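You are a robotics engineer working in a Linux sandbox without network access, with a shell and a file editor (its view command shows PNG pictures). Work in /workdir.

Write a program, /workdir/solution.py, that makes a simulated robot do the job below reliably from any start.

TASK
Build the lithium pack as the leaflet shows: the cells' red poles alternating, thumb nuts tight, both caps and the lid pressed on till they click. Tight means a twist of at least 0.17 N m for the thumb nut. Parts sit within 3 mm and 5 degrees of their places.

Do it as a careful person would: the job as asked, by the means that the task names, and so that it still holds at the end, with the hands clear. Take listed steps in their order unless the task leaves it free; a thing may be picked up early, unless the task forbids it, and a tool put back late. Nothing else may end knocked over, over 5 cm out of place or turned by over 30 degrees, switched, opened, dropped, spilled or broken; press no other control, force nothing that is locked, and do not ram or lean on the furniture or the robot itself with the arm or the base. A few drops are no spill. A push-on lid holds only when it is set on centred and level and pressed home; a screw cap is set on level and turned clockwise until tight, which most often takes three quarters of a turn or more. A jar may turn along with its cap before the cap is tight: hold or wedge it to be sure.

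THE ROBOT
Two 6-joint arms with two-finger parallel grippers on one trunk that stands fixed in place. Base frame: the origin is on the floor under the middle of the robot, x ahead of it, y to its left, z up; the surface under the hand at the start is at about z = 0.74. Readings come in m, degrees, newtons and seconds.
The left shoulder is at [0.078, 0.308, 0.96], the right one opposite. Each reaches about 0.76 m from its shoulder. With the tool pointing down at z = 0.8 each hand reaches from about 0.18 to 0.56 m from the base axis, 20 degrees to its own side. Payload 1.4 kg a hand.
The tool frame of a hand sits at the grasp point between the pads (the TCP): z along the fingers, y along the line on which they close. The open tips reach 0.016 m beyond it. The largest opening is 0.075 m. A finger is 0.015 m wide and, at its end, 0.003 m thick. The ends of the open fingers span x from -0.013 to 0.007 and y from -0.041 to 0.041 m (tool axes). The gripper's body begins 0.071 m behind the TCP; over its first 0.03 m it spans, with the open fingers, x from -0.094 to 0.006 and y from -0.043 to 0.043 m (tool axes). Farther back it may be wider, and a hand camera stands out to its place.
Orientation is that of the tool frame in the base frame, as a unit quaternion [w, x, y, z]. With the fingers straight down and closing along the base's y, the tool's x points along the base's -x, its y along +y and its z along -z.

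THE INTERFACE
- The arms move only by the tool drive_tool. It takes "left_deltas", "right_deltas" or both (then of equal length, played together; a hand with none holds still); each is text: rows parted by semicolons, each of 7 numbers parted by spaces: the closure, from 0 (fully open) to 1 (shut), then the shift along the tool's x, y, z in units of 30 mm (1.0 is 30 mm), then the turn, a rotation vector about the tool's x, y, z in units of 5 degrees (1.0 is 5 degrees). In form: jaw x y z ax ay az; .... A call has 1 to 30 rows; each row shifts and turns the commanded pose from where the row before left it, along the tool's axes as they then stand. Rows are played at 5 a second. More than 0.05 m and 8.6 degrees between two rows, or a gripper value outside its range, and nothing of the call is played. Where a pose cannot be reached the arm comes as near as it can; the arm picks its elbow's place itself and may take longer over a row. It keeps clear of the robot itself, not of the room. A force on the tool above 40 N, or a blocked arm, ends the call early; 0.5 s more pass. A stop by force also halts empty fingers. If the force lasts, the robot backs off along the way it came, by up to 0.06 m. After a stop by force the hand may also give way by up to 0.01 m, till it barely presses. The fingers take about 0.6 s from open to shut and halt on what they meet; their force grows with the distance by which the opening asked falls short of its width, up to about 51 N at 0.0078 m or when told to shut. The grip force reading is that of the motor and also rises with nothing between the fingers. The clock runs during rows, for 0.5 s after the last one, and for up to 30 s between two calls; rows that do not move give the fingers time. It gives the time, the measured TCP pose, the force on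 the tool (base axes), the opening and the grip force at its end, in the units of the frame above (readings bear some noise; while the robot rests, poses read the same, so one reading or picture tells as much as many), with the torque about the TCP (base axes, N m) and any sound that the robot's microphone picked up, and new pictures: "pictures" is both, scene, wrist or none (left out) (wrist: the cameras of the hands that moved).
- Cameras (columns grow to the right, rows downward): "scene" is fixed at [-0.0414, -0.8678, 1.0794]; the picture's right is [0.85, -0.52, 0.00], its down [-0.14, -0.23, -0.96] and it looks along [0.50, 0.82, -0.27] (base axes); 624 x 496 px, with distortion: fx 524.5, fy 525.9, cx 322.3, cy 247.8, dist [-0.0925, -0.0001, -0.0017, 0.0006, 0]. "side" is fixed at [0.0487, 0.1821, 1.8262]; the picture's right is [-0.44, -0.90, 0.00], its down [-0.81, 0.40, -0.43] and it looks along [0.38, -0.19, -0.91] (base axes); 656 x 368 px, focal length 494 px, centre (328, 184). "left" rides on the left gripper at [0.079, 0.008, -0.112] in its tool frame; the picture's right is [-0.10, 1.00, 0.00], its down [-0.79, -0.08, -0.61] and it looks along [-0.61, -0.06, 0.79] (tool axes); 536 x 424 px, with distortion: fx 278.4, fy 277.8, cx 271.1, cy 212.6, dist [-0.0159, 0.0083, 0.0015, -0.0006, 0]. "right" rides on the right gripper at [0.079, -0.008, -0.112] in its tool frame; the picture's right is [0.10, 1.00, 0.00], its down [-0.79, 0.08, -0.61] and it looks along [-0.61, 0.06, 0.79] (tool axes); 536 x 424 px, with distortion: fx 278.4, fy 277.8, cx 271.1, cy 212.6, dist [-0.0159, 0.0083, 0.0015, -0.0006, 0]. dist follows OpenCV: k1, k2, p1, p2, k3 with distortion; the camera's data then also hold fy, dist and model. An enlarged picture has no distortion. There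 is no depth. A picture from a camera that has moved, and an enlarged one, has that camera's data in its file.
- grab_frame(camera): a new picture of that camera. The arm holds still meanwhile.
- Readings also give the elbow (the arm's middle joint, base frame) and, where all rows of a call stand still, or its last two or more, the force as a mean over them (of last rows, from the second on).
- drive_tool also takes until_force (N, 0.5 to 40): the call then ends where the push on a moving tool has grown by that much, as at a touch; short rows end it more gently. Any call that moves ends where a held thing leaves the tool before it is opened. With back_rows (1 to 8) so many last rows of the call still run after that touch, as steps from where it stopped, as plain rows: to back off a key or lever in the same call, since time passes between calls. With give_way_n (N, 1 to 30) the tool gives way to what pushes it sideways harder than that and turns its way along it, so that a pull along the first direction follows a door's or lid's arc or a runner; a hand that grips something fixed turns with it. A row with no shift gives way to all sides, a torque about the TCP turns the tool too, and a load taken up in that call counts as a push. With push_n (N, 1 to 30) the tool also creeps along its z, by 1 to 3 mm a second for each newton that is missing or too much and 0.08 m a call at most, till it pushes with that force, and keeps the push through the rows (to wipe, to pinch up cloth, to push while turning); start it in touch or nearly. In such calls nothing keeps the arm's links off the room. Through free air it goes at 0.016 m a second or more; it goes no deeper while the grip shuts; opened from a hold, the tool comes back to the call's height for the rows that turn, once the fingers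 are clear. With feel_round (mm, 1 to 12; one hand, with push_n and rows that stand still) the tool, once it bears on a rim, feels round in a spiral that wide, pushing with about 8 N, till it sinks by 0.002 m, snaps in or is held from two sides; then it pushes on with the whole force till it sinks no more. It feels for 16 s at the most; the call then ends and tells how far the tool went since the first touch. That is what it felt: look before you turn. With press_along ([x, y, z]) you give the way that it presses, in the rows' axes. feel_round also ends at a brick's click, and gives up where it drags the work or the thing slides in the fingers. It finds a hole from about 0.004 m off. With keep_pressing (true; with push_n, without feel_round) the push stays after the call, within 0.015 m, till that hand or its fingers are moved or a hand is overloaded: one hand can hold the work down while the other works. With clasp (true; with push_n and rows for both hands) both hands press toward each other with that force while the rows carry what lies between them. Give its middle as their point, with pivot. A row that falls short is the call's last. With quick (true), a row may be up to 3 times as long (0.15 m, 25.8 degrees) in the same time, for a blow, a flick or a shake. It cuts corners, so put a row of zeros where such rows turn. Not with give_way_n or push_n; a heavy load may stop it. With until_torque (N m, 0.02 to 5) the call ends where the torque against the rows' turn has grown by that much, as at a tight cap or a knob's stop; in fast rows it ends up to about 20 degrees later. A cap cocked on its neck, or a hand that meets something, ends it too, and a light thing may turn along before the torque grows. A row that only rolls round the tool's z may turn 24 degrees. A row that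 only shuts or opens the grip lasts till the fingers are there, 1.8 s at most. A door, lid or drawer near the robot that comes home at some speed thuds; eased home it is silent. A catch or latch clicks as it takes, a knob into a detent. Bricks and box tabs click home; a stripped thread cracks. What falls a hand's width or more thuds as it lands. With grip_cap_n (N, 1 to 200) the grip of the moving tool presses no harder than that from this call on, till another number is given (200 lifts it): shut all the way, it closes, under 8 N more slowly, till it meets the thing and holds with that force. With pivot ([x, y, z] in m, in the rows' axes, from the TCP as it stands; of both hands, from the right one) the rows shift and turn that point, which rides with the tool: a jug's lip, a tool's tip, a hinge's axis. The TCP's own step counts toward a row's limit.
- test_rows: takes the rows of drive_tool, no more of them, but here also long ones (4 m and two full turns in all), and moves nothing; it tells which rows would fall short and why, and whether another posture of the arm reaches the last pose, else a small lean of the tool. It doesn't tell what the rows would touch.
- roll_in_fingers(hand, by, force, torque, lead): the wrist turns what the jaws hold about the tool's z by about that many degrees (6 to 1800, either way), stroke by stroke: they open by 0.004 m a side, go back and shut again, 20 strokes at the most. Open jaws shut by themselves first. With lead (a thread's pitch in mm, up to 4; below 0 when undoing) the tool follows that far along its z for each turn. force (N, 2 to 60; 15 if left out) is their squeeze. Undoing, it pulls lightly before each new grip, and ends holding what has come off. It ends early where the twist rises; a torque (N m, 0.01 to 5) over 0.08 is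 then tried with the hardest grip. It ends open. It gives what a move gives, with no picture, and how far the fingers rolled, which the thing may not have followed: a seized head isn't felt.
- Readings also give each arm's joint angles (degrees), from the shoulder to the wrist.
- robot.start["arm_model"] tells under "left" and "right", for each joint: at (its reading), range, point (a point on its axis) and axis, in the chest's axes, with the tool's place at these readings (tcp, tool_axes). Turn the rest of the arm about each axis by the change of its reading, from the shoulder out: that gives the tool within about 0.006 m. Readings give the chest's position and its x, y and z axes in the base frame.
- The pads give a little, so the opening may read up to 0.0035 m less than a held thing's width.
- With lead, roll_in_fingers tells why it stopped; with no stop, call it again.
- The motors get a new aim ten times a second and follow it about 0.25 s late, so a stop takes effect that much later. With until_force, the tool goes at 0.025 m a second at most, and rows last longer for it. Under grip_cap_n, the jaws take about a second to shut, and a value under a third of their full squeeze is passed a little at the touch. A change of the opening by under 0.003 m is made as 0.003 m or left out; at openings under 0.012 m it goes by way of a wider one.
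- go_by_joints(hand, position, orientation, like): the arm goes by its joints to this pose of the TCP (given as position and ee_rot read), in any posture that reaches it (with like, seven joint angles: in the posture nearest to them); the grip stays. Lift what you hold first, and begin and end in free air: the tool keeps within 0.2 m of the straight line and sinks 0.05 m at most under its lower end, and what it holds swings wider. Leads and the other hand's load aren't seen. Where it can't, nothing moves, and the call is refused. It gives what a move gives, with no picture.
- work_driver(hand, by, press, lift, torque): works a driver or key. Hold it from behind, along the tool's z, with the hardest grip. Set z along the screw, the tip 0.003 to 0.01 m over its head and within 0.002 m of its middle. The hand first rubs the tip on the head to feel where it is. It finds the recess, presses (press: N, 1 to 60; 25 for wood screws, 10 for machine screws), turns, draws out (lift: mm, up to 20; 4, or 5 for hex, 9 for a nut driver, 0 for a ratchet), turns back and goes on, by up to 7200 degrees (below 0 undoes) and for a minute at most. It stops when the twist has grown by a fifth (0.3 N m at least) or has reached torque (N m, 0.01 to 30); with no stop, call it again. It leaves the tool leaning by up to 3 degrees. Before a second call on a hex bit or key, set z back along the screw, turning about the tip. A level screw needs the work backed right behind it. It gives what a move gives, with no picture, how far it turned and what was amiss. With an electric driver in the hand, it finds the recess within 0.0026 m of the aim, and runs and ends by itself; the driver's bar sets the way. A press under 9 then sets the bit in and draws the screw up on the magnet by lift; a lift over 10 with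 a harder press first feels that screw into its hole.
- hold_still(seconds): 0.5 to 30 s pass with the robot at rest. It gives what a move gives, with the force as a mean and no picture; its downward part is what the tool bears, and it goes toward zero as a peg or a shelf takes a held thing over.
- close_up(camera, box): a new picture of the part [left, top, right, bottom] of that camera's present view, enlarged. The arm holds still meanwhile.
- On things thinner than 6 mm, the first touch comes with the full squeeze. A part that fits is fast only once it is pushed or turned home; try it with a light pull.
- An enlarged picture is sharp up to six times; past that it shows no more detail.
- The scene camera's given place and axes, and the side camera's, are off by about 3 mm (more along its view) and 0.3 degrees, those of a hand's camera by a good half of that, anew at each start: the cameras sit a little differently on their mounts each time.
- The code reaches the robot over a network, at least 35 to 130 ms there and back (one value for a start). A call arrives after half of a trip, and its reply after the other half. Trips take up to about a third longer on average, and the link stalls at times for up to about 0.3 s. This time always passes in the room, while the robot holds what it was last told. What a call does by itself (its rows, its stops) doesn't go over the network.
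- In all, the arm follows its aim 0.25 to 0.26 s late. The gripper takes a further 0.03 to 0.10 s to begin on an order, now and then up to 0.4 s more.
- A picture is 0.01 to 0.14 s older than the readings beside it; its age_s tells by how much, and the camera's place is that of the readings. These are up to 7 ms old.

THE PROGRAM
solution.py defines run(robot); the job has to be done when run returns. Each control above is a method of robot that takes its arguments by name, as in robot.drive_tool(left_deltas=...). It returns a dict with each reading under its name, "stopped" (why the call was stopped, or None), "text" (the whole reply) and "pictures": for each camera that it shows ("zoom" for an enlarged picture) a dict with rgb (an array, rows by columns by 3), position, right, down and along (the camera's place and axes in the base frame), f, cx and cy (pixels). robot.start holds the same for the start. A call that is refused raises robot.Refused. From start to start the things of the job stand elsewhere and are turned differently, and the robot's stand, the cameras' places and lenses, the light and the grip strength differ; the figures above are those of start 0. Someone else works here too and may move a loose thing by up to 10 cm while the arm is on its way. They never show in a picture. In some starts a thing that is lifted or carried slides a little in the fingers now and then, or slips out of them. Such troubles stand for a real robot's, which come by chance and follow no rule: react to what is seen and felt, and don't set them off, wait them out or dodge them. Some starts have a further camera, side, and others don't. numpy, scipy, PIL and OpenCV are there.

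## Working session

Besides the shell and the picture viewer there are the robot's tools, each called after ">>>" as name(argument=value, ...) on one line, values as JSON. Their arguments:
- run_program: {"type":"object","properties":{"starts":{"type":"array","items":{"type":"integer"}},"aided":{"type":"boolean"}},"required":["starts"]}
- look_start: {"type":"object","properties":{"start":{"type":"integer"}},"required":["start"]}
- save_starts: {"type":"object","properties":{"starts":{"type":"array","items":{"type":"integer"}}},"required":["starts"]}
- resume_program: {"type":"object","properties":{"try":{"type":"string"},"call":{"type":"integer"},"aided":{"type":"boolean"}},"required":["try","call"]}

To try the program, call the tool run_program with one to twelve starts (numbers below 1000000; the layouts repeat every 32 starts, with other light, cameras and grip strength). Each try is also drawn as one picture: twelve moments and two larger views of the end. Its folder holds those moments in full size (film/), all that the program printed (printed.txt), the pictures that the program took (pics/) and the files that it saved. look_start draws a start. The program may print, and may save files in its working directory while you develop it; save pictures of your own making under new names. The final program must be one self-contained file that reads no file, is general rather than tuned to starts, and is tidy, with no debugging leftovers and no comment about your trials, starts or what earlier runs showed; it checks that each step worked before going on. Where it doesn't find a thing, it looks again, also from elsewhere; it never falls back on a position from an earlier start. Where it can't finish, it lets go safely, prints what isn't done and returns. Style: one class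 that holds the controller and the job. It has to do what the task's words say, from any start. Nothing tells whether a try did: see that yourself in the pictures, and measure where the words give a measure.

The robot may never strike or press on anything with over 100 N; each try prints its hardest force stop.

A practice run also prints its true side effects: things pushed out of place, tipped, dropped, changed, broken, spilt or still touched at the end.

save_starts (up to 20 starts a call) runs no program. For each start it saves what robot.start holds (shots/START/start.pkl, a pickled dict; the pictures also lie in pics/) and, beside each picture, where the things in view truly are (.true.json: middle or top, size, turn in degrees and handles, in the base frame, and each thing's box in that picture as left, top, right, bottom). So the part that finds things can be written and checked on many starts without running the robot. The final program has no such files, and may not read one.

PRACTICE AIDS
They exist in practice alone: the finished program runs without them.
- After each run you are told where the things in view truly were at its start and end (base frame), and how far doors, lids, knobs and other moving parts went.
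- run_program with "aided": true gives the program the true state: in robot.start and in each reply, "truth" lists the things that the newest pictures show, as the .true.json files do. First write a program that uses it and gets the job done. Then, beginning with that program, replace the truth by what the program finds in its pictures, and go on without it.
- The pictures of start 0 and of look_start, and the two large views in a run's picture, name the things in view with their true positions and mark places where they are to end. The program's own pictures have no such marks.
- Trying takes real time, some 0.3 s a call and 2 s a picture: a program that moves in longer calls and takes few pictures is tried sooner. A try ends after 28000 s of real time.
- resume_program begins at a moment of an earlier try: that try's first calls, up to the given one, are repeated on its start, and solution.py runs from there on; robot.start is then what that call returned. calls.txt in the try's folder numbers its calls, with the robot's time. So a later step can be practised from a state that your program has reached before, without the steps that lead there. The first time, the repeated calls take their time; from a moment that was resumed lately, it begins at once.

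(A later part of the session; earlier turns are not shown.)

```bash
cd /workdir; ls; wc -l src/*.py; cat src/60_class.py
```

```text
__pycache__
chaos.py
dev.py
dev_solution.py
devrun.py
e1.py
e10.py
e11.py
e12.py
e13.py
e14.py
e15.py
e16.py
e17.py
e18.py
e19.py
e2.py
e20.py
e21.py
e22.py
e23.py
e24.py
e25.py
e26.py
e27.py
e3.py
e4.py
ed.py
ev.py
kin.py
lab
lg.sh
make.sh
mont.py
off.py
pack.py
pack_v1.py
pics
runs
sheet.py
sheet2.py
shots
sl.sh
solution.py
src
src_tmp
src_v1
src_v2
src_v3
src_v4
src_v5
src_v6
src_v7
st.py
start0
t1.py
t10.py
t100.py
t101.py
t11.py
t12.py
t13.py
t14.py
t2.py
t20.py
t21.py
t22.py
t23.py
t3.py
t30.py
t31.py
t32.py
t33.py
t34.py
t35.py
t36.py
t37.py
t38.py
t39.py
t4.py
t40.py
t41.py
t42.py
t43.py
t44.py
t45.py
t46.py
t47.py
t48.py
t49.py
t5.py
t50.py
t51.py
t52.py
t53.py
t54.py
t55.py
t56.py
t57.py
t6.py
t60.py
t61.py
t62.py
t63.py
t64.py
t65.py
t66.py
t67.py
t68.py
t69.py
t7.py
t70.py
t71.py
t72.py
t73.py
t74.py
t75.py
t76.py
t77.py
t78.py
t79.py
t8.py
t80.py
t81.py
t82.py
t83.py
t84.py
t85.py
t86.py
t87.py
t88.py
t89.py
t9.py
t90.py
t91.py
t92.py
t93.py
t94.py
t95.py
t96.py
t97.py
t98.py
t99.py
tmp
top.py
   136 src/10_head.py
    42 src/20_colour.py
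   197 src/30_shapes.py
    97 src/35_job.py
   128 src/40_picture.py
   577 src/60_class.py
   181 src/70_motion.py
   247 src/75_plan.py
   418 src/80_job.py
     4 src/90_run.py
  2027 total
# ---------------------------------------------------------------- the controller and the job

ON_TABLE, MISFIT = scatter(0, 0, 0.25, 0.1, 0.1, 0), scatter(0.3, 0.3, 0.6, 0.25, 0.25, 0.25)
# How a thing may have moved unseen: in the fingers, on another thing, on the table.
SLIDE, JOG, PUSH = scatter(3, 3, 5, 4, 4, 4), scatter(2, 2, 3, 2, 2, 3), scatter(7, 7, 0, 0, 0, 7)
OFFSETS, PLAY, SAG, STAND, MOUNT = (slice(k, k + 6) for k in range(0, 30, 6))
ARM_ERRORS = np.r_[np.array([0.3, 0.5, 0.35, 4, 1.3, 3.2, 0.06, 0.08, 0.05, 0.08, 0.08, 0.1, 0, 0.02, 0.05, 0.08, 0.17, 0]) * DEG,
                   np.sqrt(np.diag(scatter(20, 6, 4, 0.17, 0.55, 0.28))), np.sqrt(np.diag(scatter(1.3, 1.3, 2.2, 0.2, 0.2, 0.2)))]
USUAL_SAG, USUAL_STAND = np.array([[0, 0.08, 0.07, 0.7, 1.06, 0], [0, 0, 0, 0, -0.88, 0]]) * DEG
BACKLASH = np.array([0.12, 0, 0, 0, 0.05, 0.02]) * DEG
# Viewpoints of the left hand (x, y, z, yaw, outward tilt); the right hand's are mirrored.
VIEWPOINTS = [(0.25, 0.10, 1.00, -10, -8), (0.33, 0.11, 1.00, -20, 14), (0.34, 0.27, 0.98, -100, 0), (0.38, 0.38, 1.00, 10, 16),
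              (0.33, 0.27, 0.98, 80, 0), (0.25, 0.42, 1.00, 25, -8)]
PARKED = (0.20, 0.50, 1.00, 50, 0)
by_cost = attrgetter("cost")


class PackBuilder:
    def __init__(self, robot):
        self.robot = robot
        self.shapes = {kind: assemble(solids) for kind, solids in SOLIDS.items()}
        self.skins = {kind: skin(solids) for kind, solids in SOLIDS.items()}
        self.hands = [self.new_hand(name, number) for number, name in enumerate(("left", "right"))]
        kinds = [kind for kind, count in STOCK.items() for _ in range(count)]
        self.things = [Record(name=f"{kind} {k}", kind=kind, parent=None, pose=np.eye(4), known=False, lost=False, trace=None, misses=0,
                              columns=slice(60 + 6 * k, 66 + 6 * k)) for k, kind in enumerate(kinds)]
        self.case, self.rack = self.things[:2]
        self.body = Record(name="body", kind="body", parent=None, pose=np.eye(4))
        self.covariance = np.zeros((60 + 6 * len(kinds),) * 2)
        self.seats = [Record(name=f"{kind} at ({x}, {y})", kind=kind, pose=planar(x * MM, y * MM, z * MM, yaw * DEG),
                             part=None, fast=False, done=False) for kind, x, y, z, yaw in LEAFLET]
        self.table, self.clicked, self.tried, self.dice = None, False, [], np.random.default_rng(0)
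        self.doubt_arms()

    def new_hand(self, name, number):
        start = self.robot.start
        points = np.array(start["arm_model"][name]["point"]) + start["chest position"]
        hand = Record(name=name, side=1 - 2 * number, base=np.r_[points[0, :2], points[1, 2]], parent=None, held=None,
                      columns=slice(30 * number, 30 * number + 30), errors=np.zeros(30), lash=np.zeros(6), trim=np.zeros(6), weight=0.0,
                      aim=self.reading(start, name), opening=start[name + "_opening"], jaw=0.0, white=None,
                      posture=start[name + "_joint angles"], adrift=False)
        hand.mount = inv(hand.aim) @ self.picture_pose(start["pictures"][name])
        hand.joints = hand.wanted = joints_for(hand.base, hand.aim)
        return hand

    @staticmethod
    def reading(reply, name):
        return rigid(reply[name + "_position"], Rotation.from_quat(np.roll(reply[name + "_ee_rot"], -1)).as_rotvec())

    @staticmethod
    def picture_pose(picture):
        axes = np.c_[picture["right"], picture["down"], picture["along"]]
        return rigid(picture["position"], Rotation.from_matrix(axes).as_rotvec())

    def of_kind(self, kind):
        return [thing for thing in self.things if thing.kind == kind]

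    # ------------------------------------------------------------ the filter

    def doubt_arms(self):
        """Starts the arms' errors afresh: large in each joint, but small at the tool in a usual pose."""
        self.covariance[:] = 0
        for hand in self.hands:
            hand.errors[:] = 0
            hand.errors[SAG], hand.errors[STAND] = USUAL_SAG, USUAL_STAND
            self.covariance[hand.columns, hand.columns] = np.diag(ARM_ERRORS**2)
            now, hand.joints = hand.joints, joints_for(hand.base, rigid(hand.base + [0.32, 0, -0.1]) @ DOWN)
            self.refresh(hand)
            rows = (adjoint(inv(hand.pose)) @ hand.jacobian)[:3]
            shared = self.covariance @ rows.T
            self.covariance -= shared @ solve(rows @ shared + np.eye(3) * (2 * MM)**2, shared.T)
            self.joints_now(hand, now)

    def loads(self, hand, joints):
        """The torques on the joints from the arm itself, and from what the hand bears."""
        frames = chain(hand.base, joints)
        middle = apply(hand.held.pose, np.array([[0, 0, 0.05]])) if hand.held else np.zeros((1, 3))
        return own_torques(frames), torques(frames, apply(frames[..., 6, :, :], middle)[..., 0, :], hand.weight)

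    def bend(self, hand, joints):
        """By how much the true joint angles exceed their readings."""
        return hand.errors[OFFSETS] + hand.errors[PLAY] + hand.lash + hand.errors[SAG] * sum(self.loads(hand, joints))

    @staticmethod
    def stand(hand):
        return rigid(hand.base) @ motion(hand.errors[STAND]) @ rigid(-hand.base)

    def refresh(self, hand):
        """Works out the true tool and camera poses, and how they depend on the arm's errors."""
        frames = self.stand(hand) @ chain(hand.base, hand.joints + self.bend(hand, hand.joints))
        hand.pose, hand.camera = frames[6], frames[6] @ hand.mount @ motion(hand.errors[MOUNT])
        axes = (frames[:6, :3, :3] @ AXES[..., None])[..., 0]
        screws = np.c_[np.cross(frames[:6, :3, 3], axes), axes].T
        hand.jacobian = np.zeros((6, len(self.covariance)))
        hand.jacobian[:, hand.columns][:, :24] = np.c_[screws, screws, screws * sum(self.loads(hand, hand.joints)),
                                                       adjoint(rigid(hand.base))]

    def joints_now(self, hand, joints):
        """Takes in new joint readings; the play in the joints is the less known the more they moved."""
        moved = abs(joints - hand.joints)
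        kept = np.exp(-moved.sum() / 0.6 - moved / (1.0 * DEG))
        columns = np.arange(len(self.covariance))[hand.columns][PLAY]
        hand.errors[PLAY] *= kept
        self.covariance[columns] *= kept[:, None]
        self.covariance[:, columns] *= kept
        self.covariance[columns, columns] += (1 - kept**2) * ARM_ERRORS[PLAY]**2
        hand.lash = np.clip(hand.lash + hand.joints - joints, -BACKLASH, BACKLASH)
        hand.joints = joints
        self.refresh(hand)

    def world(self, thing):
        return self.world(thing.parent) @ thing.pose if thing.parent else thing.pose

    def jacobian(self, thing):
        """How a thing's place in the world depends on the filter's state."""
        if hasattr(thing, "jacobian"):
            return thing.jacobian
        rows = self.jacobian(thing.parent).copy() if thing.parent else np.zeros((6, len(self.covariance)))
        if thing.columns:
            rows[:, thing.columns] = adjoint(self.world(thing))
        return rows

    def attach(self, thing, parent, pose, spread):
        """Gives a thing a new parent (the table, a hand, the rack or the case) and pose on it."""
        thing.parent, thing.pose, thing.known, thing.misses = parent, pose, True, 0
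        self.covariance[thing.columns] = self.covariance[:, thing.columns] = 0
        self.loosen(thing, spread)

    def hand_over(self, thing, parent, ideal, kept, spread, frame=np.eye(4)):
        """Passes a thing to a new parent.  Seen at a frame on it, only the kept parts of its offset from an ideal pose remain."""
        place = self.world(thing) @ frame
        offset = twist(inv((self.world(parent) if parent else np.eye(4)) @ ideal @ frame) @ place) * kept
        change = np.eye(len(self.covariance))
        change[thing.columns] = (adjoint(frame) @ np.diag(kept) @ adjoint(inv(place))
                                 @ (self.jacobian(thing) - (self.jacobian(parent) if parent else 0)))
        self.covariance = change @ self.covariance @ change.T
        thing.parent, thing.pose = parent, ideal @ frame @ motion(offset) @ inv(frame)
        self.loosen(thing, adjoint(frame) @ spread @ adjoint(frame).T)

    def loosen(self, thing, spread):
        self.covariance[thing.columns, thing.columns] += free_motions(thing.kind, spread)

    def foresee(self, hand, thing):
        """A thing's pose in the camera, with its dependence on the state."""
        rows = self.jacobian(thing) - hand.jacobian
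        rows[:, hand.columns][:, MOUNT] -= adjoint(hand.camera)
        return inv(hand.camera) @ self.world(thing), adjoint(inv(self.world(thing))) @ rows

    def correct(self, rows, fit):
        """Updates the whole state by one thing's fit."""
        shared = self.covariance @ rows.T
        gain = shared @ inv(np.eye(6) + fit.information @ rows @ shared)
        change = gain @ fit.pull
        self.covariance -= gain @ fit.information @ shared.T
        self.covariance = (self.covariance + self.covariance.T) / 2
        for thing in self.things:
            thing.pose = thing.pose @ motion(change[thing.columns])
        for hand in self.hands:
            hand.errors += change[hand.columns]
            self.refresh(hand)

    def touch(self, part, excess):
        """Takes in that a held part stands on the pack, lower by an excess than it was thought to be."""
        if abs(excess) > 2 * MM:
            self.loosen(part, own_axes(self.world(part), SLIDE) / 4)
        information = np.outer(np.r_[Z, 0, 0, 0], np.r_[Z, 0, 0, 0]) / MM**2
        self.correct(adjoint(inv(self.world(part))) @ (self.jacobian(part) - self.jacobian(self.case)),
                     Record(information=information, pull=-excess * information[2]))

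    # ------------------------------------------------------------ seeing

    def take_picture(self, hand, box=None):
        if box is None:
            picture = self.robot.grab_frame(camera=hand.name)["pictures"][hand.name]
        else:
            picture = self.robot.close_up(camera=hand.name, box=[int(v) for v in box])["pictures"]["zoom"]
        return self.develop(hand, picture)

    def develop(self, hand, picture):
        rgb, lens = picture["rgb"], np.array([picture["f"], picture.get("fy", picture["f"]), picture["cx"] - 0.5, picture["cy"] - 0.5])
        if "dist" in picture:
            matrix = np.array([[lens[0], 0, lens[2]], [0, lens[1], lens[3]], [0, 0, 1]])
            rgb = cv2.undistort(rgb, matrix, np.array(picture["dist"], float))
        return Record(hand=hand, lens=lens, rgb=rgb.astype(np.float32), raw=rgb, opening=hand.opening, seen=[],
                      whole=(np.zeros(2, int), np.array(rgb.shape[1::-1])),
                      joints=joints_for(hand.base, self.picture_pose(picture) @ inv(hand.mount)))

    def prepare(self, view):
        """Sorts a picture's colours and masks out the gripper."""
        hand = view.hand
        self.joints_now(hand, view.joints)
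        view.shades = shades(view.raw, hand.white)
        view.gripper = assemble(gripper_solids(view.opening))
        items = [(view.gripper, inv(hand.camera) @ hand.pose)] + self.items(view, [hand.held] if hand.held else [])
        view.blocked = self.widen(render(view.lens, view.whole, items).owner == 0, 3 + view.lens[0] / 280)

    @staticmethod
    def widen(mask, pixels):
        return cv2.dilate(mask.astype(np.uint8), np.ones((2 * int(pixels) + 1,) * 2, np.uint8)) > 0

    def items(self, view, things):
        return [(self.shapes[thing.kind], inv(view.hand.camera) @ self.world(thing)) for thing in things]

    def others(self, thing=None):
        """The known things but for this one and what rides on it."""
        return [t for t in self.things if t.known and t is not thing and (thing is None or t.parent is not thing)]

    def riders(self, thing):
        return [t for t in self.things if t.parent is thing]

    def surface(self, thing, company):
        """The skin of a thing together with that of others, in its axes, less what they cover of each other."""
        members = [(other.kind, inv(self.world(thing)) @ self.world(other)) for other in [thing] + company]
        points = np.vstack([np.c_[apply(pose, self.skins[kind][:, :3]), self.skins[kind][:, 3:6] @ pose[:3, :3].T, self.skins[kind][:, 6:]]
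                            for kind, pose in members])
        for kind, pose in members * bool(company):
            ahead = apply(inv(pose), points[:, :3] + np.multiply.outer((0.005, 0.017), points[:, 3:6])) / MM
            for dx, dy, z0, z1, x, y in BOXES[kind]:
                bare = (abs(ahead - (x, y, (z0 + z1) / 2)) > np.array([dx, dy, z1 - z0]) / 2).any(2).all(0)
                points, ahead = points[bare], ahead[:, bare]
        return points

    def marks(self, view, thing, pose, reach):
        """The outline of a thing at a pose, as far as nothing hides it."""
        if thing.kind == "fingers":
            shape, around, blocked = view.gripper, [], np.zeros_like(view.blocked)
            blocked[int(view.lens[3]) + 25:] = True
        else:
            shape, blocked = self.shapes[thing.kind], view.blocked
            around = [(self.shapes[t.kind], pose @ t.pose) for t in self.riders(thing)] + self.items(view, self.others(thing) + [self.body])
        pixels = project(view.lens, apply(pose, shape.corners))
        low, high = np.clip([pixels.min(0) - 7 - reach, pixels.max(0) + 8 + reach], 1, view.whole[1] - 1).astype(int)
        if (high - low).min() < 12:
            return None
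        scene = render(view.lens, (low, high), [(shape, pose)] + around, 2 if view.lens[0] < 500 else 1)
        marks = outline(view, shape, pose, scene, blocked, reach)
< truncated lines 395-494 >
...eye(4), *found @ planar(np.array([0, -50, 50, -100, 100]) * MM, 0)]]
        self.case.pose = self.case.pose @ max(found, key=merit)
        self.loosen(self.case, PUSH / 4)

    def track_fingers(self, view):
        """The open fingers show how the camera sits on the hand."""
        fingers = Record(name="fingers", kind="fingers", parent=view.hand, pose=np.eye(4), columns=None)
        guess, rows = self.foresee(view.hand, fingers)
        fit = self.align(view, fingers, guess, 3 * rows @ self.covariance @ rows.T, np.zeros(6), 9)
        if fit and fit.quality > 0.5:
            self.correct(rows, blurred(fit, scatter(0.8, 0.8, 0.8, 1, 1, 1)))

    def discover(self, view, thing, farthest=0.82):
        """Searches the picture's unexplained part for a thing whose place is not known."""
        paints, sign, radius = (LOST_SIGNS if thing.lost else SIGNS)[thing.kind]
        paints, pitch, last = list(map(PAINTS.index, paints.split())), max(4, radius / 5) * MM, thing.pose
        nearest = 0.13 if self.table is None else self.table[0, 0] - 0.03
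        spots = np.stack(np.meshgrid(np.arange(nearest, farthest, pitch), np.arange(-0.72, 0.72, pitch), TABLE + sign[2] * MM), -1)[:, :, 0]
        hidden = self.hidden(view, thing, False, paints if thing.lost else range(len(PAINTS)))
        seen = apply(inv(view.hand.camera), spots)
        shade, inside = pick(np.where(hidden, -1, view.shades), project(view.lens, seen))
        near = np.any([norm(spots[..., :2] - hand.base[:2], axis=2) < 0.74 for hand in self.hands], 0) & (norm(seen, axis=2) < 0.62)
        likeness = LIKENESS[shade][..., paints].max(-1) * (inside & (shade >= 0) & near)
        patch = np.subtract(*(cv2.GaussianBlur(likeness, (0, 0), radius * MM / pitch * k) for k in (0.5, 1.6)))
        peaks = np.argwhere((patch > 0.15) & (patch == cv2.dilate(patch, np.ones((7, 7)))))
        for row, column in sorted(peaks, key=lambda peak: -patch[tuple(peak)])[:6]:
            finds, places = [], list(self.places(view, thing, spots[row, column], hidden))
            for pose, spread in places + [(last, 4 * PUSH + ON_TABLE)] * (thing is self.case and thing.trace is not None):
                if thing in (self.case, self.rack) and np.cos(heading(pose) - heading(last)) < 0:
                    pose = pose @ planar(0, 0, 0, np.pi)
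                self.attach(thing, None, pose, spread)
                if thing.kind in ("case", "cell") and not self.riders(thing):
                    self.face(thing, [view])
                guess, rows = self.foresee(view.hand, thing)
                reach = view.lens[0] / (9 if thing is self.case else 30)
                fit = self.align(view, thing, guess, rows @ self.covariance @ rows.T, np.zeros(6), reach)
                if fit and fit.count >= 20 and self.plausible(view, thing, fit):
                    finds.append(Record(cost=fit.length * (0.6 - fit.quality), pose=thing.pose, spread=spread, rows=rows, fit=fit))
            if finds:
                best = min(finds, key=by_cost)
                self.attach(thing, None, best.pose, best.spread)
                self.correct(best.rows, best.fit)
                for rider in self.riders(thing):
                    rider.known = True
                view.seen.append(thing)
                return True
        thing.pose, thing.known = last, False
        return False

    def find_seated(self, view, thing):
        """A lost part may have dropped into the seat that is being filled."""
        seat, last = min(self.seats, key=attrgetter("done")), thing.pose
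        if thing.lost and seat.kind == thing.kind and not seat.part and self.case.known:
            self.attach(thing, self.case, self.goal(seat), JOG / 2)
            guess, rows = self.foresee(view.hand, thing)
            fit = self.align(view, thing, guess, rows @ self.covariance @ rows.T, np.zeros(6), 6)
            if fit and fit.count >= 20 and min(fit.quality, fit.weakest + 0.1) > 0.75:
                self.correct(rows, fit)
                seat.part, thing.lost = thing, False
                return True
            thing.pose, thing.parent, thing.known = last, None, False
        return False

    def find_tipped(self, view, thing):
        """A lost lid may lie on its side, with its label up."""
        if thing.lost and thing.kind == "lid":
            thing.kind, thing.lost = "tipped lid", False
            if not self.discover(view, thing):
                thing.kind, thing.lost = "lid", True
        return thing.known

    def places(self, view, thing, spot, hidden):
        """The poses at which a thing fills a patch seen towards a spot.  A lost part may rest in any way, also on other things."""
        _, sign, radius = (LOST_SIGNS if thing.lost else SIGNS)[thing.kind]
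        eye, points = view.hand.camera[:3, 3], self.surface(thing, self.riders(thing))
        decks = [other for other in self.others(thing) if thing.lost and other.kind in DECKS and (other is self.case) == (thing.kind == "lid")]
        for rest, deck in product(GRIPS[thing.kind].rests if thing.lost else [np.eye(4)], [None] + decks):
            middle = apply(rest, np.array([sign]) * MM)[0]
            level = self.world(deck)[2, 3] + DECKS[deck.kind] * MM if deck else TABLE
            origin, rest = rigid(eye + (spot - eye) * (eye[2] - level - middle[2]) / (eye[2] - spot[2])), rigid(-middle) @ rest
            if deck and apart(thing.kind, origin @ rest, deck.kind, self.world(deck)) > MM:
                continue
            ground = scatter(0, 0, 4, 6, 6, 0) if deck else ON_TABLE
            roam = scatter(radius / 2, radius / 2, 0, 0, 0, 120 * (thing.kind not in ROUND or abs(rest[2, 2]) < 0.5)) + ground * bool(deck)
            seen = inv(view.hand.camera) @ origin
            step = motion(best_step(lambda steps: agreement(view, points, seen @ motion(steps) @ rest, hidden)[0], roam, 900))
            merit, covered, whole = agreement(view, points, seen @ step @ rest, hidden)
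            if covered > 0.6 * whole and merit > 0.15 * covered:
                for yaw in (0, 180, 90, -90)[:1 if abs(rest[2, 2]) > 0.5 else 4 if thing.kind in ROUND else 2]:
                    pose = origin @ step @ planar(0, 0, 0, yaw * DEG) @ rest
                    yield pose, own_axes(pose, scatter(15, 15, 0, 0, 0, 15) + ground)

    def plausible(self, view, thing, fit):
        """Whether a fit counts as a find.

        The lid's handle is shorter than its label.  A small part has bare table round it, unlike its drawing on the leaflet."""
        if thing.kind == "lid":
            handle = self.widen(render(view.lens, view.whole, [(self.shapes["lid"], fit.pose)]).owner == 0, 2)
            merit, covered, _ = agreement(view, self.skins["lid"], fit.pose @ planar(np.array([-0.07, 0.07]), 0), view.blocked | handle)
            if (merit > 0.1 * covered + 20).any():
                return False
        if thing.kind not in SMALL:
            return fit.quality > 0.6 and fit.weakest > 0.4
        middle = planar(*footprint(thing.kind, view.hand.camera @ fit.pose)[0], TABLE, np.arange(40) * 9 * DEG)
        ring = apply(inv(view.hand.camera) @ middle, np.array([[0.016, 0, 0], [0.022, 0, 0]]))
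        shade, inside = pick(np.where(self.hidden(view, None, False), -1, view.shades), project(view.lens, ring))
        shade = shade[inside & (shade >= 0)]
        grounds = [0] if self.world(thing)[0, 3] > 0.53 else [0, PAINTS.index("white")]
        bare = LIKENESS[shade][:, grounds].max(1).mean() > 0.65 - 0.15 * thing.lost if len(shade) > 15 else thing.lost
        return bare and fit.quality > 0.75 - 0.1 * thing.lost - 0.1 * (view.lens[0] > 500)

    def forget(self, thing):
        """Gives up a thing's place; after the survey, a light part counts as lost and may have toppled."""
        thing.pose, thing.parent, thing.known, thing.kind = self.world(thing), None, False, thing.kind.removeprefix("tipped ")
        if not thing.lost:
            thing.trace = thing.pose[:2, 3]
        thing.lost = thing.kind in TOPPLING and self.table is not None
        for seat in self.seats:
            if seat.part is thing:
                seat.part, seat.fast, seat.done = None, False, False

    def evidence(self, view, thing, missed):
        """By how many those seen of a thing and its riders outnumber those that should show and do not."""
        return sum((t in view.seen) - (t in missed) for t in [thing] + self.riders(thing))

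    def study(self, view, farthest=0.82):
        """Follows the known things in a picture and searches it for the missing ones."""
        self.prepare(view)
        self.register(view)
        for thing in self.others():
            if thing.kind in SMALL and not thing.parent and self.clearance(thing.pose[None], CORE, [thing])[0] < -0.004:
                self.forget(thing)
        missed = [thing for thing in self.others()[::-1] if self.track(view, thing) is False]
        if self.case.known and self.evidence(view, self.case, missed) < -1:
            pack = [self.case] + self.riders(self.case)
            self.register_pack(view)
            view.seen = [thing for thing in view.seen if thing not in pack]
            missed = [thing for thing in missed if thing not in pack] + [thing for thing in pack if self.track(view, thing) is False]
        for thing in self.others():
            evidence = self.evidence(view, thing, missed)
            thing.misses = 0 if evidence > 0 else thing.misses + (evidence < 0)
            if thing.misses > 1 and not thing.parent and (thing is not self.rack or self.riders(thing)):
                self.forget(thing)
        for kind in STOCK:
            for thing in sorted(self.of_kind(kind), key=attrgetter("lost"), reverse=True):
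                if not (thing.known or thing.parent or self.find_tipped(view, thing) or self.discover(view, thing, farthest)
                        or self.find_seated(view, thing)):
                    break
        return view

    def shaken(self, view):
        """Whether a picture as a whole is off its place, as when the camera is not yet at rest."""
        self.prepare(view)
        scene = render(view.lens, view.whole, self.items(view, [t for t in self.others() if t.parent not in self.hands]), 0.25)
        rows, columns = np.nonzero(scene.owner >= 0)
        shifts = np.array(list(product(range(-24, 25, 6), repeat=2)))
        shade, inside = pick(np.where(view.blocked, -1, view.shades), 4 * np.c_[columns, rows] + shifts[:, None])
        inside &= shade >= 0
        merits = (LIKENESS[shade, scene.paint[rows, columns]] * inside).sum(1) / (inside.sum(1) + 100)
        return merits.max() > merits[len(shifts) // 2] + 0.08

    def look(self, hand):
        """Takes and studies a picture.  How a lost part rests is told from an enlarged one."""
        view = self.take_picture(hand)
        if self.shaken(view):
            self.drive(hand, np.zeros((2, 6)))
            view = self.take_picture(hand)
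        self.study(view)
        for thing in [thing for thing in view.seen if thing.lost]:
            pixels, size = project(view.lens, apply(self.foresee(hand, thing)[0], self.shapes[thing.kind].corners)), view.whole[1]
            half = size * np.clip(1.2 * (np.ptp(pixels, axis=0) / size).max(), 0.12, 0.5)
            middle = np.clip(pixels.mean(0), half, size - half)
            enlarged = self.take_picture(hand, np.r_[middle - half, middle + half])
            self.forget(thing)
            self.prepare(enlarged)
            thing.lost = not self.discover(enlarged, thing)
        return view

    def face(self, thing, views):
        """Turns the model of the case or of a cell so that its red marks lie where the pictures show them."""
        marks, votes = self.skins[thing.kind][self.skins[thing.kind][:, 7] == PAINTS.index("red")], np.zeros(2)
        for view in views:
            self.prepare(view)
            both = inv(view.hand.camera) @ thing.pose @ planar(0, 0, 0, np.array([0, np.pi]))
            votes += agreement(view, marks, both, self.hidden(view, thing, True))[0]
        if votes[1] > votes[0] + 15:
            thing.pose = thing.pose @ planar(0, 0, 0, np.pi)
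            self.covariance[thing.columns] *= np.tile([-1, -1, 1], 2)[:, None]
            self.covariance[:, thing.columns] *= np.tile([-1, -1, 1], 2)

    def map_table(self, views):
        """The usable table top: from its near edge, where it gets bright, as far as things stand on it."""
        ahead = np.arange(0.12, 0.4, 0.002)
        spots = np.stack(np.meshgrid(ahead, np.linspace(-0.35, 0.35, 71), TABLE), -1)[:, :, 0]
        sums = np.zeros((2, len(ahead)))
        for view in views:
            self.prepare(view)
            light = (view.raw[..., 1] / view.hand.white[1]) * ~self.hidden(view, None, False)
            light, inside = pick(light, project(view.lens, apply(inv(view.hand.camera), spots)))
            sums += (np.minimum(light, 0.8) * inside).sum(0), (inside & (light > 0)).sum(0)
        light = np.where(sums[1] > 3, sums[0] / (sums[1] + 1e-9), 0.4)
        edge, sideways = ahead[6 + (light[6:] - light[:-6]).argmax()], [self.world(thing)[1, 3] for thing in self.others()]
        self.table = np.array([[max(edge + 0.01, 0.175), min(sideways)], [edge + 0.38, max(sideways)]])

    def survey(self):
        """Pictures the table from both hands, learns the arms' errors and finds all parts."""
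        views = []
        for hand in self.hands:
            self.park(hand)
        for hand in self.hands:
            for viewpoint in VIEWPOINTS:
                self.travel(hand, self.viewpoint(hand, *viewpoint))
                views.append(self.take_picture(hand))
            self.park(hand)
        self.make_out(views)
        return views

    def make_out(self, views):
        now = [hand.joints for hand in self.hands]
        for hand in self.hands:
            pixels = np.vstack([view.raw[:170:4, ::4].reshape(-1, 3) for view in views if view.hand is hand]).astype(float)
            pixels = pixels[pixels[:, 0] > pixels[:, 2]]
            hand.white = np.median(pixels[pixels.sum(1) > np.percentile(pixels.sum(1), 55)], 0)
        for x, spacer in zip((-0.055, 0, 0.055), self.of_kind("spacer")):
            spacer.parent, spacer.pose = self.rack, rigid((x, 0, 0.008))
        for _ in range(2):
            self.doubt_arms()
            for thing in self.things:
                thing.known &= thing.kind not in SMALL
                self.loosen(thing, scatter(0.5, 1, 0.3, 0.3, 0.7, 0.5) if thing.parent else scatter(8, 8, 0, 0, 0, 4) + ON_TABLE)
            for view in views:
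                self.prepare(view)
                self.track_fingers(view)
                self.study(view, farthest=0.56)
        for view in views:
            self.study(view)
        if self.case.known:
            self.face(self.case, views)
        self.map_table(views)
        for hand, joints in zip(self.hands, now):
            self.joints_now(hand, joints)
```

```bash
cd /workdir; cat src/80_job.py | head -420
```

```text
    # ------------------------------------------------------------ looking again

    def look_at(self, point):
        """Takes a picture of a point from a viewpoint chosen by chance among the easy ones."""
        yaws, tilts, ranges = np.array(list(product(np.arange(-90, 91, 30) * DEG, np.arange(0, 46, 15) * DEG, (0.24, 0.3, 0.36)))).T
        views = []
        for hand in self.hands:
            x, y, _ = point - hand.base
            poses = (planar(*point, np.arctan2(y, x) + yaws) @ rigid(turn=-tilts[:, None] * Y) @ DOWN
                     @ rigid(-hand.mount[:3, 3] - np.outer(ranges, (-0.3, 0, 0.95))))
            good = (leeway(self.reach(hand, poses)) > 3 * DEG) & (self.room(hand, poses, hand_balls(WIDEST)) > 0.03) & (poses[:, 2, 3] > TABLE + 0.15)
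            costs = 6 * ranges + tilts + 4 * norm(poses[:, :3, 3] - hand.pose[:3, 3], axis=1) + self.dice.uniform(0, 1.5, len(poses))
            views += [Record(cost=cost, hand=hand, pose=pose) for cost, pose in zip(costs[good], poses[good])]
        if views:
            best = min(views, key=by_cost)
            self.employ(best.hand)
            self.travel(best.hand, best.pose)
            self.set_jaws(best.hand, WIDEST)
            return self.look(best.hand)

    def search(self, wanted):
        """Looks for missing things wherever they are likeliest: near their last trace, and where no picture has shown the table."""
        spots = np.stack(np.meshgrid(np.arange(self.table[0, 0] - 0.02, 0.7, 0.02), np.arange(-0.7, 0.7, 0.02), TABLE), -1)[:, :, 0]
        odds = 0.2 + (abs(spots[..., 1] - self.table[:, 1].mean()) < np.ptp(self.table[:, 1]) / 2 + 0.05)
        for trace in [thing.trace for thing in wanted if not thing.known and thing.trace is not None]:
            odds += 100 * np.exp(-norm(spots[..., :2] - trace, axis=2) / 0.06)
        for _ in range(20):
            if all(thing.known for thing in wanted):
                return
            point = spots.reshape(-1, 3)[cv2.GaussianBlur(odds, (0, 0), 1.5).argmax()]
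            view = self.look_at(point)
            odds *= np.where(norm(spots - point, axis=2) < 0.05, 0.6, 1)
            if view:
                seen = apply(inv(view.hand.camera), spots)
                shade, inside = pick(np.where(self.widen(self.hidden(view, None, False), 8), -1, view.shades), project(view.lens, seen))
                odds *= np.where(inside & (shade >= 0) & (norm(seen, axis=2) < 0.45), 0.6 - 0.4 * LIKENESS[shade, 0], 1)
        for thing in wanted:
            thing.trace = None

    def watch(self, hand, *things):
        """Takes a picture in which some things have to show, unless they are hidden."""
        for _ in range(2):
            view = self.look(hand)
            missing = [thing for thing in things if thing.misses or not thing.known]
            if not missing:
                return view
        for thing in missing:
            if thing.parent is None or thing.misses > 5 and thing.parent not in self.hands:
                self.forget(thing)
        raise RuntimeError(f"the {missing[0].kind} is not where it should be")

    def line_up(self, hand, things, target, slack, point=np.eye(4)):
        """Nudges and looks in turn until the tool is at a pose that depends on where some things are seen."""
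        for _ in range(4):
            self.settle(hand, target(), slack, point)
            self.watch(hand, *things)
            if self.near(hand, target(), 1.3 * slack, point):
                return
        if not self.near(hand, target(), slack + 3 * MM, point):
            raise RuntimeError(f"the {hand.name} hand does not line up with the {things[0].kind}")

    # ------------------------------------------------------------ taking and putting

    def take(self, move):
        """Grips a thing, having made sure by sight that it is still there and the fingers are free."""
        hand, thing, grip = move.hand, move.thing, GRIPS[move.thing.kind]
        width, skew, planned = grip.widths[move.grasp], twist(inv(move.take) @ move.skew @ move.take), self.world(thing)
        opening = opening_for(thing.kind, width, move.skew)

        def grasp(height=0.0):
            return raised(self.world(thing) @ move.skew @ move.take, height)

        self.tried.append(grasp())
        self.employ(hand)
        self.set_jaws(hand, opening)
        self.travel(hand, self.above(hand, grasp(grip.bite + LIFT), 0.012))
        view = self.watch(hand, thing)
        if thing.kind == "cell" and not thing.parent:
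            self.face(thing, [view])
        shift = twist(inv(planned) @ self.world(thing))
        if norm(shift[:3]) > 0.015 or norm(shift[3:]) > 10 * DEG or self.clearance(grasp()[None], hand_balls(opening), [thing])[0] < -MM:
            raise RuntimeError(f"things have moved round the {thing.kind}")
        self.line_up(hand, [thing], lambda: grasp(grip.bite + 0.006), 1.5 * MM)
        try:
            self.glide(hand, grasp())
            self.line_up(hand, [thing], grasp, 1.2 * MM)
            before = hand.pose
            self.set_jaws(hand, 0)
            if abs(hand.opening + MM - width) > 0.004 + 0.005 * grip.hinged[move.grasp] + 0.03 * norm(skew[3:]):
                raise RuntimeError(f"the fingers missed the {thing.kind}")
        except RuntimeError:
            self.set_jaws(hand, max(opening, hand.opening + 0.008 * (hand.jaw == 1)))
            self.glide(hand, grasp(grip.bite + LIFT))
            if thing.parent is not self.rack:
                self.forget(thing)
            raise
        if norm(skew) > 0.01:
            self.attach(thing, hand, inv(move.take), adjoint(move.take) @ (scatter(3, 1, 3, 2, 3, 2) + np.outer(skew, skew) / 9) @ adjoint(move.take).T)
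        else:
            # If the hand moved while it shut, the thing may or may not have come along.
            kept = np.array([1, 0, 1, 0, 1, thing.kind in ROUND])
            jolt = twist(inv(before) @ hand.pose) * kept
            self.hand_over(thing, hand, inv(move.take), kept, scatter(0.3, 0.2, 0.3, 0.1, 0.5, 0.3) + np.outer(jolt, jolt), move.take)
        hand.held, thing.grasp = thing, move.grasp

    def lift(self, hand, height):
        """Takes up the held thing's weight, goes straight up and sees that it comes along."""
        hand.weight = GRIPS[hand.held.kind].weight
        self.glide(hand, self.above(hand, self.tool_at(hand, hand.wanted), height))
        self.watch(hand, hand.held)

    def release(self, hand, parent, level=None):
        """Lets the held thing's weight down and opens the fingers; it then rests upright, or as in a given pose."""
        thing = hand.held
        self.relax(hand)
        if level is None:
            level = (inv(parent.pose) if parent else np.eye(4)) @ self.world(thing)
            level = planar(*level[:2, 3], level[2, 3] if parent else TABLE, heading(level))
        self.set_jaws(hand, opening_for(thing.kind, GRIPS[thing.kind].widths[thing.grasp]))
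        self.hand_over(thing, parent, level, np.array([1, 1, parent is not None, 0, 0, 1]),
                       scatter(0.6, 0.6, 0.6 * bool(parent), 0.3, 0.3, 1), rigid(turn=-twist(level)[3:]))
        hand.held = None

    def withdraw(self, hand, thing):
        """Draws the open fingers clear of a thing and sees that it stays."""
        self.glide(hand, self.above(hand, hand.pose, GRIPS[thing.kind].bite + LIFT))
        self.watch(hand, thing)

    def set_down(self, move, anyhow):
        """Puts the held thing on a free spot of the table; with anyhow, also where it comes to rest too high."""
        hand, thing = move.hand, move.thing
        spot = move.spot @ move.put @ inv(GRIPS[thing.kind].poses[move.grasp]) @ self.turn_of(thing)
        self.travel(hand, raised(spot, 0.025) @ inv(thing.pose))
        self.look(hand)
        if any(apart(thing.kind, spot, other.kind, self.world(other)) < 0.005 for other in self.others(thing)):
            raise RuntimeError("the spot on the table is taken")
        self.settle(hand, raised(spot, 0.006) @ inv(thing.pose), 3 * MM, thing.pose)
        self.glide(hand, raised(spot, -0.004) @ inv(thing.pose), 0.005)
        if (self.world(thing) - spot)[2, 3] > 0.009 and not anyhow:
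            self.tried.append(hand.pose)
            self.lift(hand, 0.03)
            raise RuntimeError("something lies on the spot on the table")
        self.release(hand, None, spot)
        self.withdraw(hand, thing)

    @staticmethod
    def turn_of(thing):
        """Which of its like-looking turns a thing has in the fingers."""
        grip = GRIPS[thing.kind]
        turn = heading(grip.poses[thing.grasp] @ thing.pose)
        return planar(0, 0, 0, turn if thing.kind in ROUND else np.round(turn / np.pi) * np.pi)

    def offset(self, seat, part):
        """A part's pose as seen from its seat."""
        return inv(self.case.pose @ self.goal(seat)) @ self.world(part)

    def insert(self, move, seat):
        """Lines the held part up over its seat and lowers it in.

        A landing on the rim tells how deep the part sits in the fingers and how the arm drifts; it then tries round about."""
        hand, part, grip = move.hand, move.thing, GRIPS[seat.kind]
        turn, aside, drift = move.put @ inv(grip.poses[move.grasp]), np.zeros(3), np.zeros(3)

        def tool(height):
            return self.case.pose @ self.goal(seat) @ rigid(aside + height * Z) @ turn @ self.turn_of(part) @ inv(part.pose)

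        self.tried.append(tool(0))
        self.travel(hand, self.above(hand, tool(grip.rise), 0.01))
        self.watch(hand, self.case)
        self.clicked = False
        for aim in ROUND_ABOUT:
            aside = aim - drift
            self.line_up(hand, [self.case, part], lambda: tool(grip.entry + HOVER), 0.6 * MM, part.pose)
            hover = self.tool_at(hand, hand.wanted)
            self.glide(hand, tool(max(grip.entry - 0.015, -0.004)), 0.005)
            landing = self.offset(seat, part)[:3, 3]
            inside = landing[2] < grip.entry - 0.0035
            if not inside and not self.clicked:
                self.touch(part, landing[2] - grip.entry + 0.5 * MM)
                self.glide(hand, raised(hover, 0.002))
            if inside or self.clicked:
                seat.part = part
                return self.glide(hand, tool(-0.003))
            drift += 0.6 * np.clip(landing - aim, -3 * MM, 3 * MM) * [1, 1, 0]
            self.watch(hand, part)
        self.lift(hand, grip.rise - grip.entry)
        raise RuntimeError(f"the {part.kind} does not go in")

    def fasten(self, hand, seat):
        """Makes the part in a seat fast, lets go and checks how it sits."""
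        part = seat.part
        if seat.kind == "nut":
            self.tighten(hand, seat)
        else:
            self.press_home(hand, seat)
            self.release(hand, self.case)
        self.withdraw(hand, part)
        self.inspect(seat)

    def inspect(self, seat):
        """A seat is done if its part is fast and in place; a part that is beside it or on its rim counts as loose again."""
        offset = self.offset(seat, seat.part)
        aside, up, tilt = norm(offset[:2, 3]), offset[2, 3], np.arccos(min(offset[2, 2], 1))
        seat.done = seat.fast and aside < 4 * MM and up < 3 * MM and tilt < 5 * DEG
        if aside > 6 * MM or up > GRIPS[seat.kind].entry - 2 * MM:
            seat.part, seat.fast = None, False

    def press_home(self, hand, seat):
        """Presses a part down: a loose fit lightly, a push fit ever harder until it clicks."""
        if seat.kind not in CLICKING:
            self.bear(hand, -3.0)
            seat.fast = True
        for force in (8, 14, 20, 24, 28):
            if not seat.fast:
                try:
                    self.bear(hand, -force)
                finally:
                    seat.fast = self.clicked

    def swing(self, hand, nut, tool, sense, widest, **options):
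        """Turns the tool round a nut, clockwise for sense 1, as far as the arm can follow."""
        axis = rigid(self.world(nut)[:3, 3])
        tools = axis @ planar(0, 0, 0, -sense * np.arange(0, widest, 4) * DEG) @ inv(axis) @ tool
        path = self.reach(hand, tools)
        free = (leeway(path) > min(5 * DEG, leeway(path[0]) - DEG)) & (self.clearance(tools, hand_balls(hand.opening), [nut]) > -MM)
        return self.follow(hand, path[:2 + np.r_[free[2:], False].argmin()], **options)

    def tighten(self, hand, seat):
        """Screws a nut down stroke by stroke, until two strokes in a row end at the twist that makes it tight."""
        nut, stops = seat.part, 0

        def grasp():
            return planar(*self.world(nut)[:3, 3], heading(self.tool_at(hand, hand.wanted) @ inv(ON_NUT))) @ ON_NUT

        for _ in range(16):
            stopped = self.swing(hand, nut, self.tool_at(hand, hand.wanted), 1, 250, until_torque=TIGHT)["stopped"]
            stops = stops + 1 if "torque" in str(stopped) else 0
            if hand.held:
                self.release(hand, self.case)
            else:
                self.set_jaws(hand, opening_for("nut", GRIPS["nut"].widths[0]))
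            self.loosen(nut, scatter(0, 0, 0.7, 0, 0, 0))
            if stops == 2:
                seat.fast = True
                return
            self.swing(hand, nut, grasp(), -1, 60 if stops else 250)
            self.line_up(hand, [nut], grasp, 1.5 * MM)
            self.set_jaws(hand, 0)

    # ------------------------------------------------------------ the job

    def carry(self, move):
        if not move.hand.held:
            grip, in_case = GRIPS[move.thing.kind], move.thing.parent is self.case
            self.take(move)
            self.lift(move.hand, max(grip.bite + LIFT, in_case * grip.rise))

    def shift(self, move, anyhow=False):
        if np.isinf(move.cost):
            raise RuntimeError("there is no free spot in reach")
        if GRIPS[move.thing.kind].hinged[move.grasp]:
            return self.stand_up(move)
        self.carry(move)
        self.set_down(move, anyhow)

    def stand_up(self, move):
        """Hinges a flat cell up by its studs, lets go and looks how it stands."""
        hand, cell = move.hand, move.thing
        self.take(move)
        self.forget(cell)
        hand.held, cell.trace = None, move.spot[:2, 3]
        self.follow(hand, self.reach(hand, move.tools @ inv(move.tools[0]) @ hand.pose), 0.01)
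        self.relax(hand)
        self.set_jaws(hand, WIDEST)
        self.glide(hand, self.above(hand, hand.pose, 0.03))
        self.look(hand)
        self.search([cell])

    def shove(self, move):
        """Pushes a thing with the shut fingertips and looks where it has come to lie."""
        hand, thing = move.hand, move.thing
        self.employ(hand)
        self.set_jaws(hand, 0)
        self.travel(hand, raised(self.world(thing) @ move.tools[0], 0.04))
        self.watch(hand, thing)
        tools = self.world(thing) @ move.tools
        self.glide(hand, tools[0])
        self.settle(hand, tools[0], 2 * MM)
        self.forget(thing)
        thing.trace = move.spot[:2, 3]
        self.follow(hand, self.reach(hand, tools), 0.008)
        self.glide(hand, tools[-2])
        self.glide(hand, self.above(hand, tools[-2], 0.04))
        self.search([thing])

    def dislodge(self, seat):
        """Where no part for a seat can be taken, looks for them afresh and, if that does not help, shoves one."""
        for part in self.loose(seat.kind):
            self.forget(part)
        self.search(self.of_kind(seat.kind))
        if self.plan(seat) is None:
            moves = [self.plan_shove(part) for part in self.loose(seat.kind) if not part.parent]
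            moves += [self.plan_roll(lid) for lid in self.of_kind("tipped lid")]
            if np.isfinite(list(map(by_cost, moves))).any():
                self.shove(min(moves, key=by_cost))

    def slide_case(self, move):
        hand = move.hand
        self.take(move)
        tools = move.spot @ inv(move.spot[0]) @ hand.pose
        self.follow(hand, self.reach(hand, tools), 0.012)
        self.settle(hand, tools[-1], 4 * MM, self.case.pose, 6 * DEG)
        self.release(hand, None)
        self.loosen(self.case, scatter(3, 3, 0, 0, 0, 2))
        self.withdraw(hand, self.case)

    def bring_case(self):
        """One step towards having the case where the hands reach all its seats; True once it is there."""
        move = self.plan_case()
        if move is None:
            return True
        if not move.blockers:
            return self.slide_case(move)
        for thing in move.blockers:
            self.shift(self.relay(thing, keep_off=[("case", pose, 0.04) for pose in move.spot]))

    def make_room(self):
        """One step towards clearing away the small parts that the cells would hem in; True once there are none."""
        pack = [Record(kind="pack", parent=None, pose=self.case.pose)]
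        for part in self.loose():
            if part.kind in SMALL and np.min(self.takes(part, self.loose(), pack)[0]) > np.min(self.takes(part, self.loose())[0]) + RELAY:
                move = self.relay(part)
                if np.isfinite(move.cost):
                    return self.shift(move)
        return True

    def fill(self, seat):
        """One step towards filling a seat; True once it is filled."""
        if seat.part:
            self.inspect(seat)
        move = None if seat.done else self.plan(seat)
        if seat.done:
            return True
        if move is None:
            if self.bring_case():
                self.dislodge(seat)
        elif seat.part:
            self.take(move)
            self.fasten(move.hand, seat)
        elif move.spot is None:
            self.carry(move)
            self.insert(move, seat)
            self.fasten(move.hand, seat)
        else:
            self.shift(move)
        return seat.done

    def empty(self, hand):
        """Lets go of what a hand holds: where it stands if it stands, else on a free spot of the table."""
        thing = hand.held
        self.drive(hand, np.zeros((2, 6)))
        if hand.opening < GRIPS[thing.kind].widths[thing.grasp] - 0.005:
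            hand.held, hand.weight = None, 0.0
            self.forget(thing)
        elif thing is self.case or any(seat.part is thing for seat in self.seats):
            self.release(hand, None if thing is self.case else self.case)
            self.withdraw(hand, thing)
        else:
            self.shift(self.relay(thing), anyhow=True)
            self.forget(thing)

    def recover(self):
        """Frees the hands after a mishap, and looks for what is lost."""
        for hand in self.hands:
            if hand.held:
                self.empty(hand)
            elif hand.jaw == 1:
                self.set_jaws(hand, hand.opening + 0.01)
        self.search([thing for thing in self.things if not thing.known and thing.trace is not None])

    def persist(self, step, *arguments):
        """Repeats a step until it reports success, with a recovery after each mishap."""
        trouble = None
        for _ in range(24):
            try:
                if trouble:
                    self.recover()
                trouble = None
                if step(*arguments):
                    return
            except RuntimeError as error:
                trouble = error
        raise RuntimeError(trouble or "a part is missing or out of reach")

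    def clear_hands(self):
        for hand in self.hands:
            if hand.held:
                self.empty(hand)
            self.park(hand)
        return True

    def build(self):
        try:
            self.survey()
            self.search(self.things)
            if not self.case.known:
                raise RuntimeError("the case is not to be found")
            self.persist(self.bring_case)
            self.persist(self.make_room)
            for seat in self.seats:
                self.persist(self.fill, seat)
        except (RuntimeError, self.robot.Refused) as error:
            print(f"Stopped, as {error}. Not done:", ", ".join(seat.name for seat in self.seats if not seat.done))
        try:
            self.persist(self.clear_hands)
        except (RuntimeError, self.robot.Refused) as error:
            print(f"The hands are not clear, as {error}.")
```

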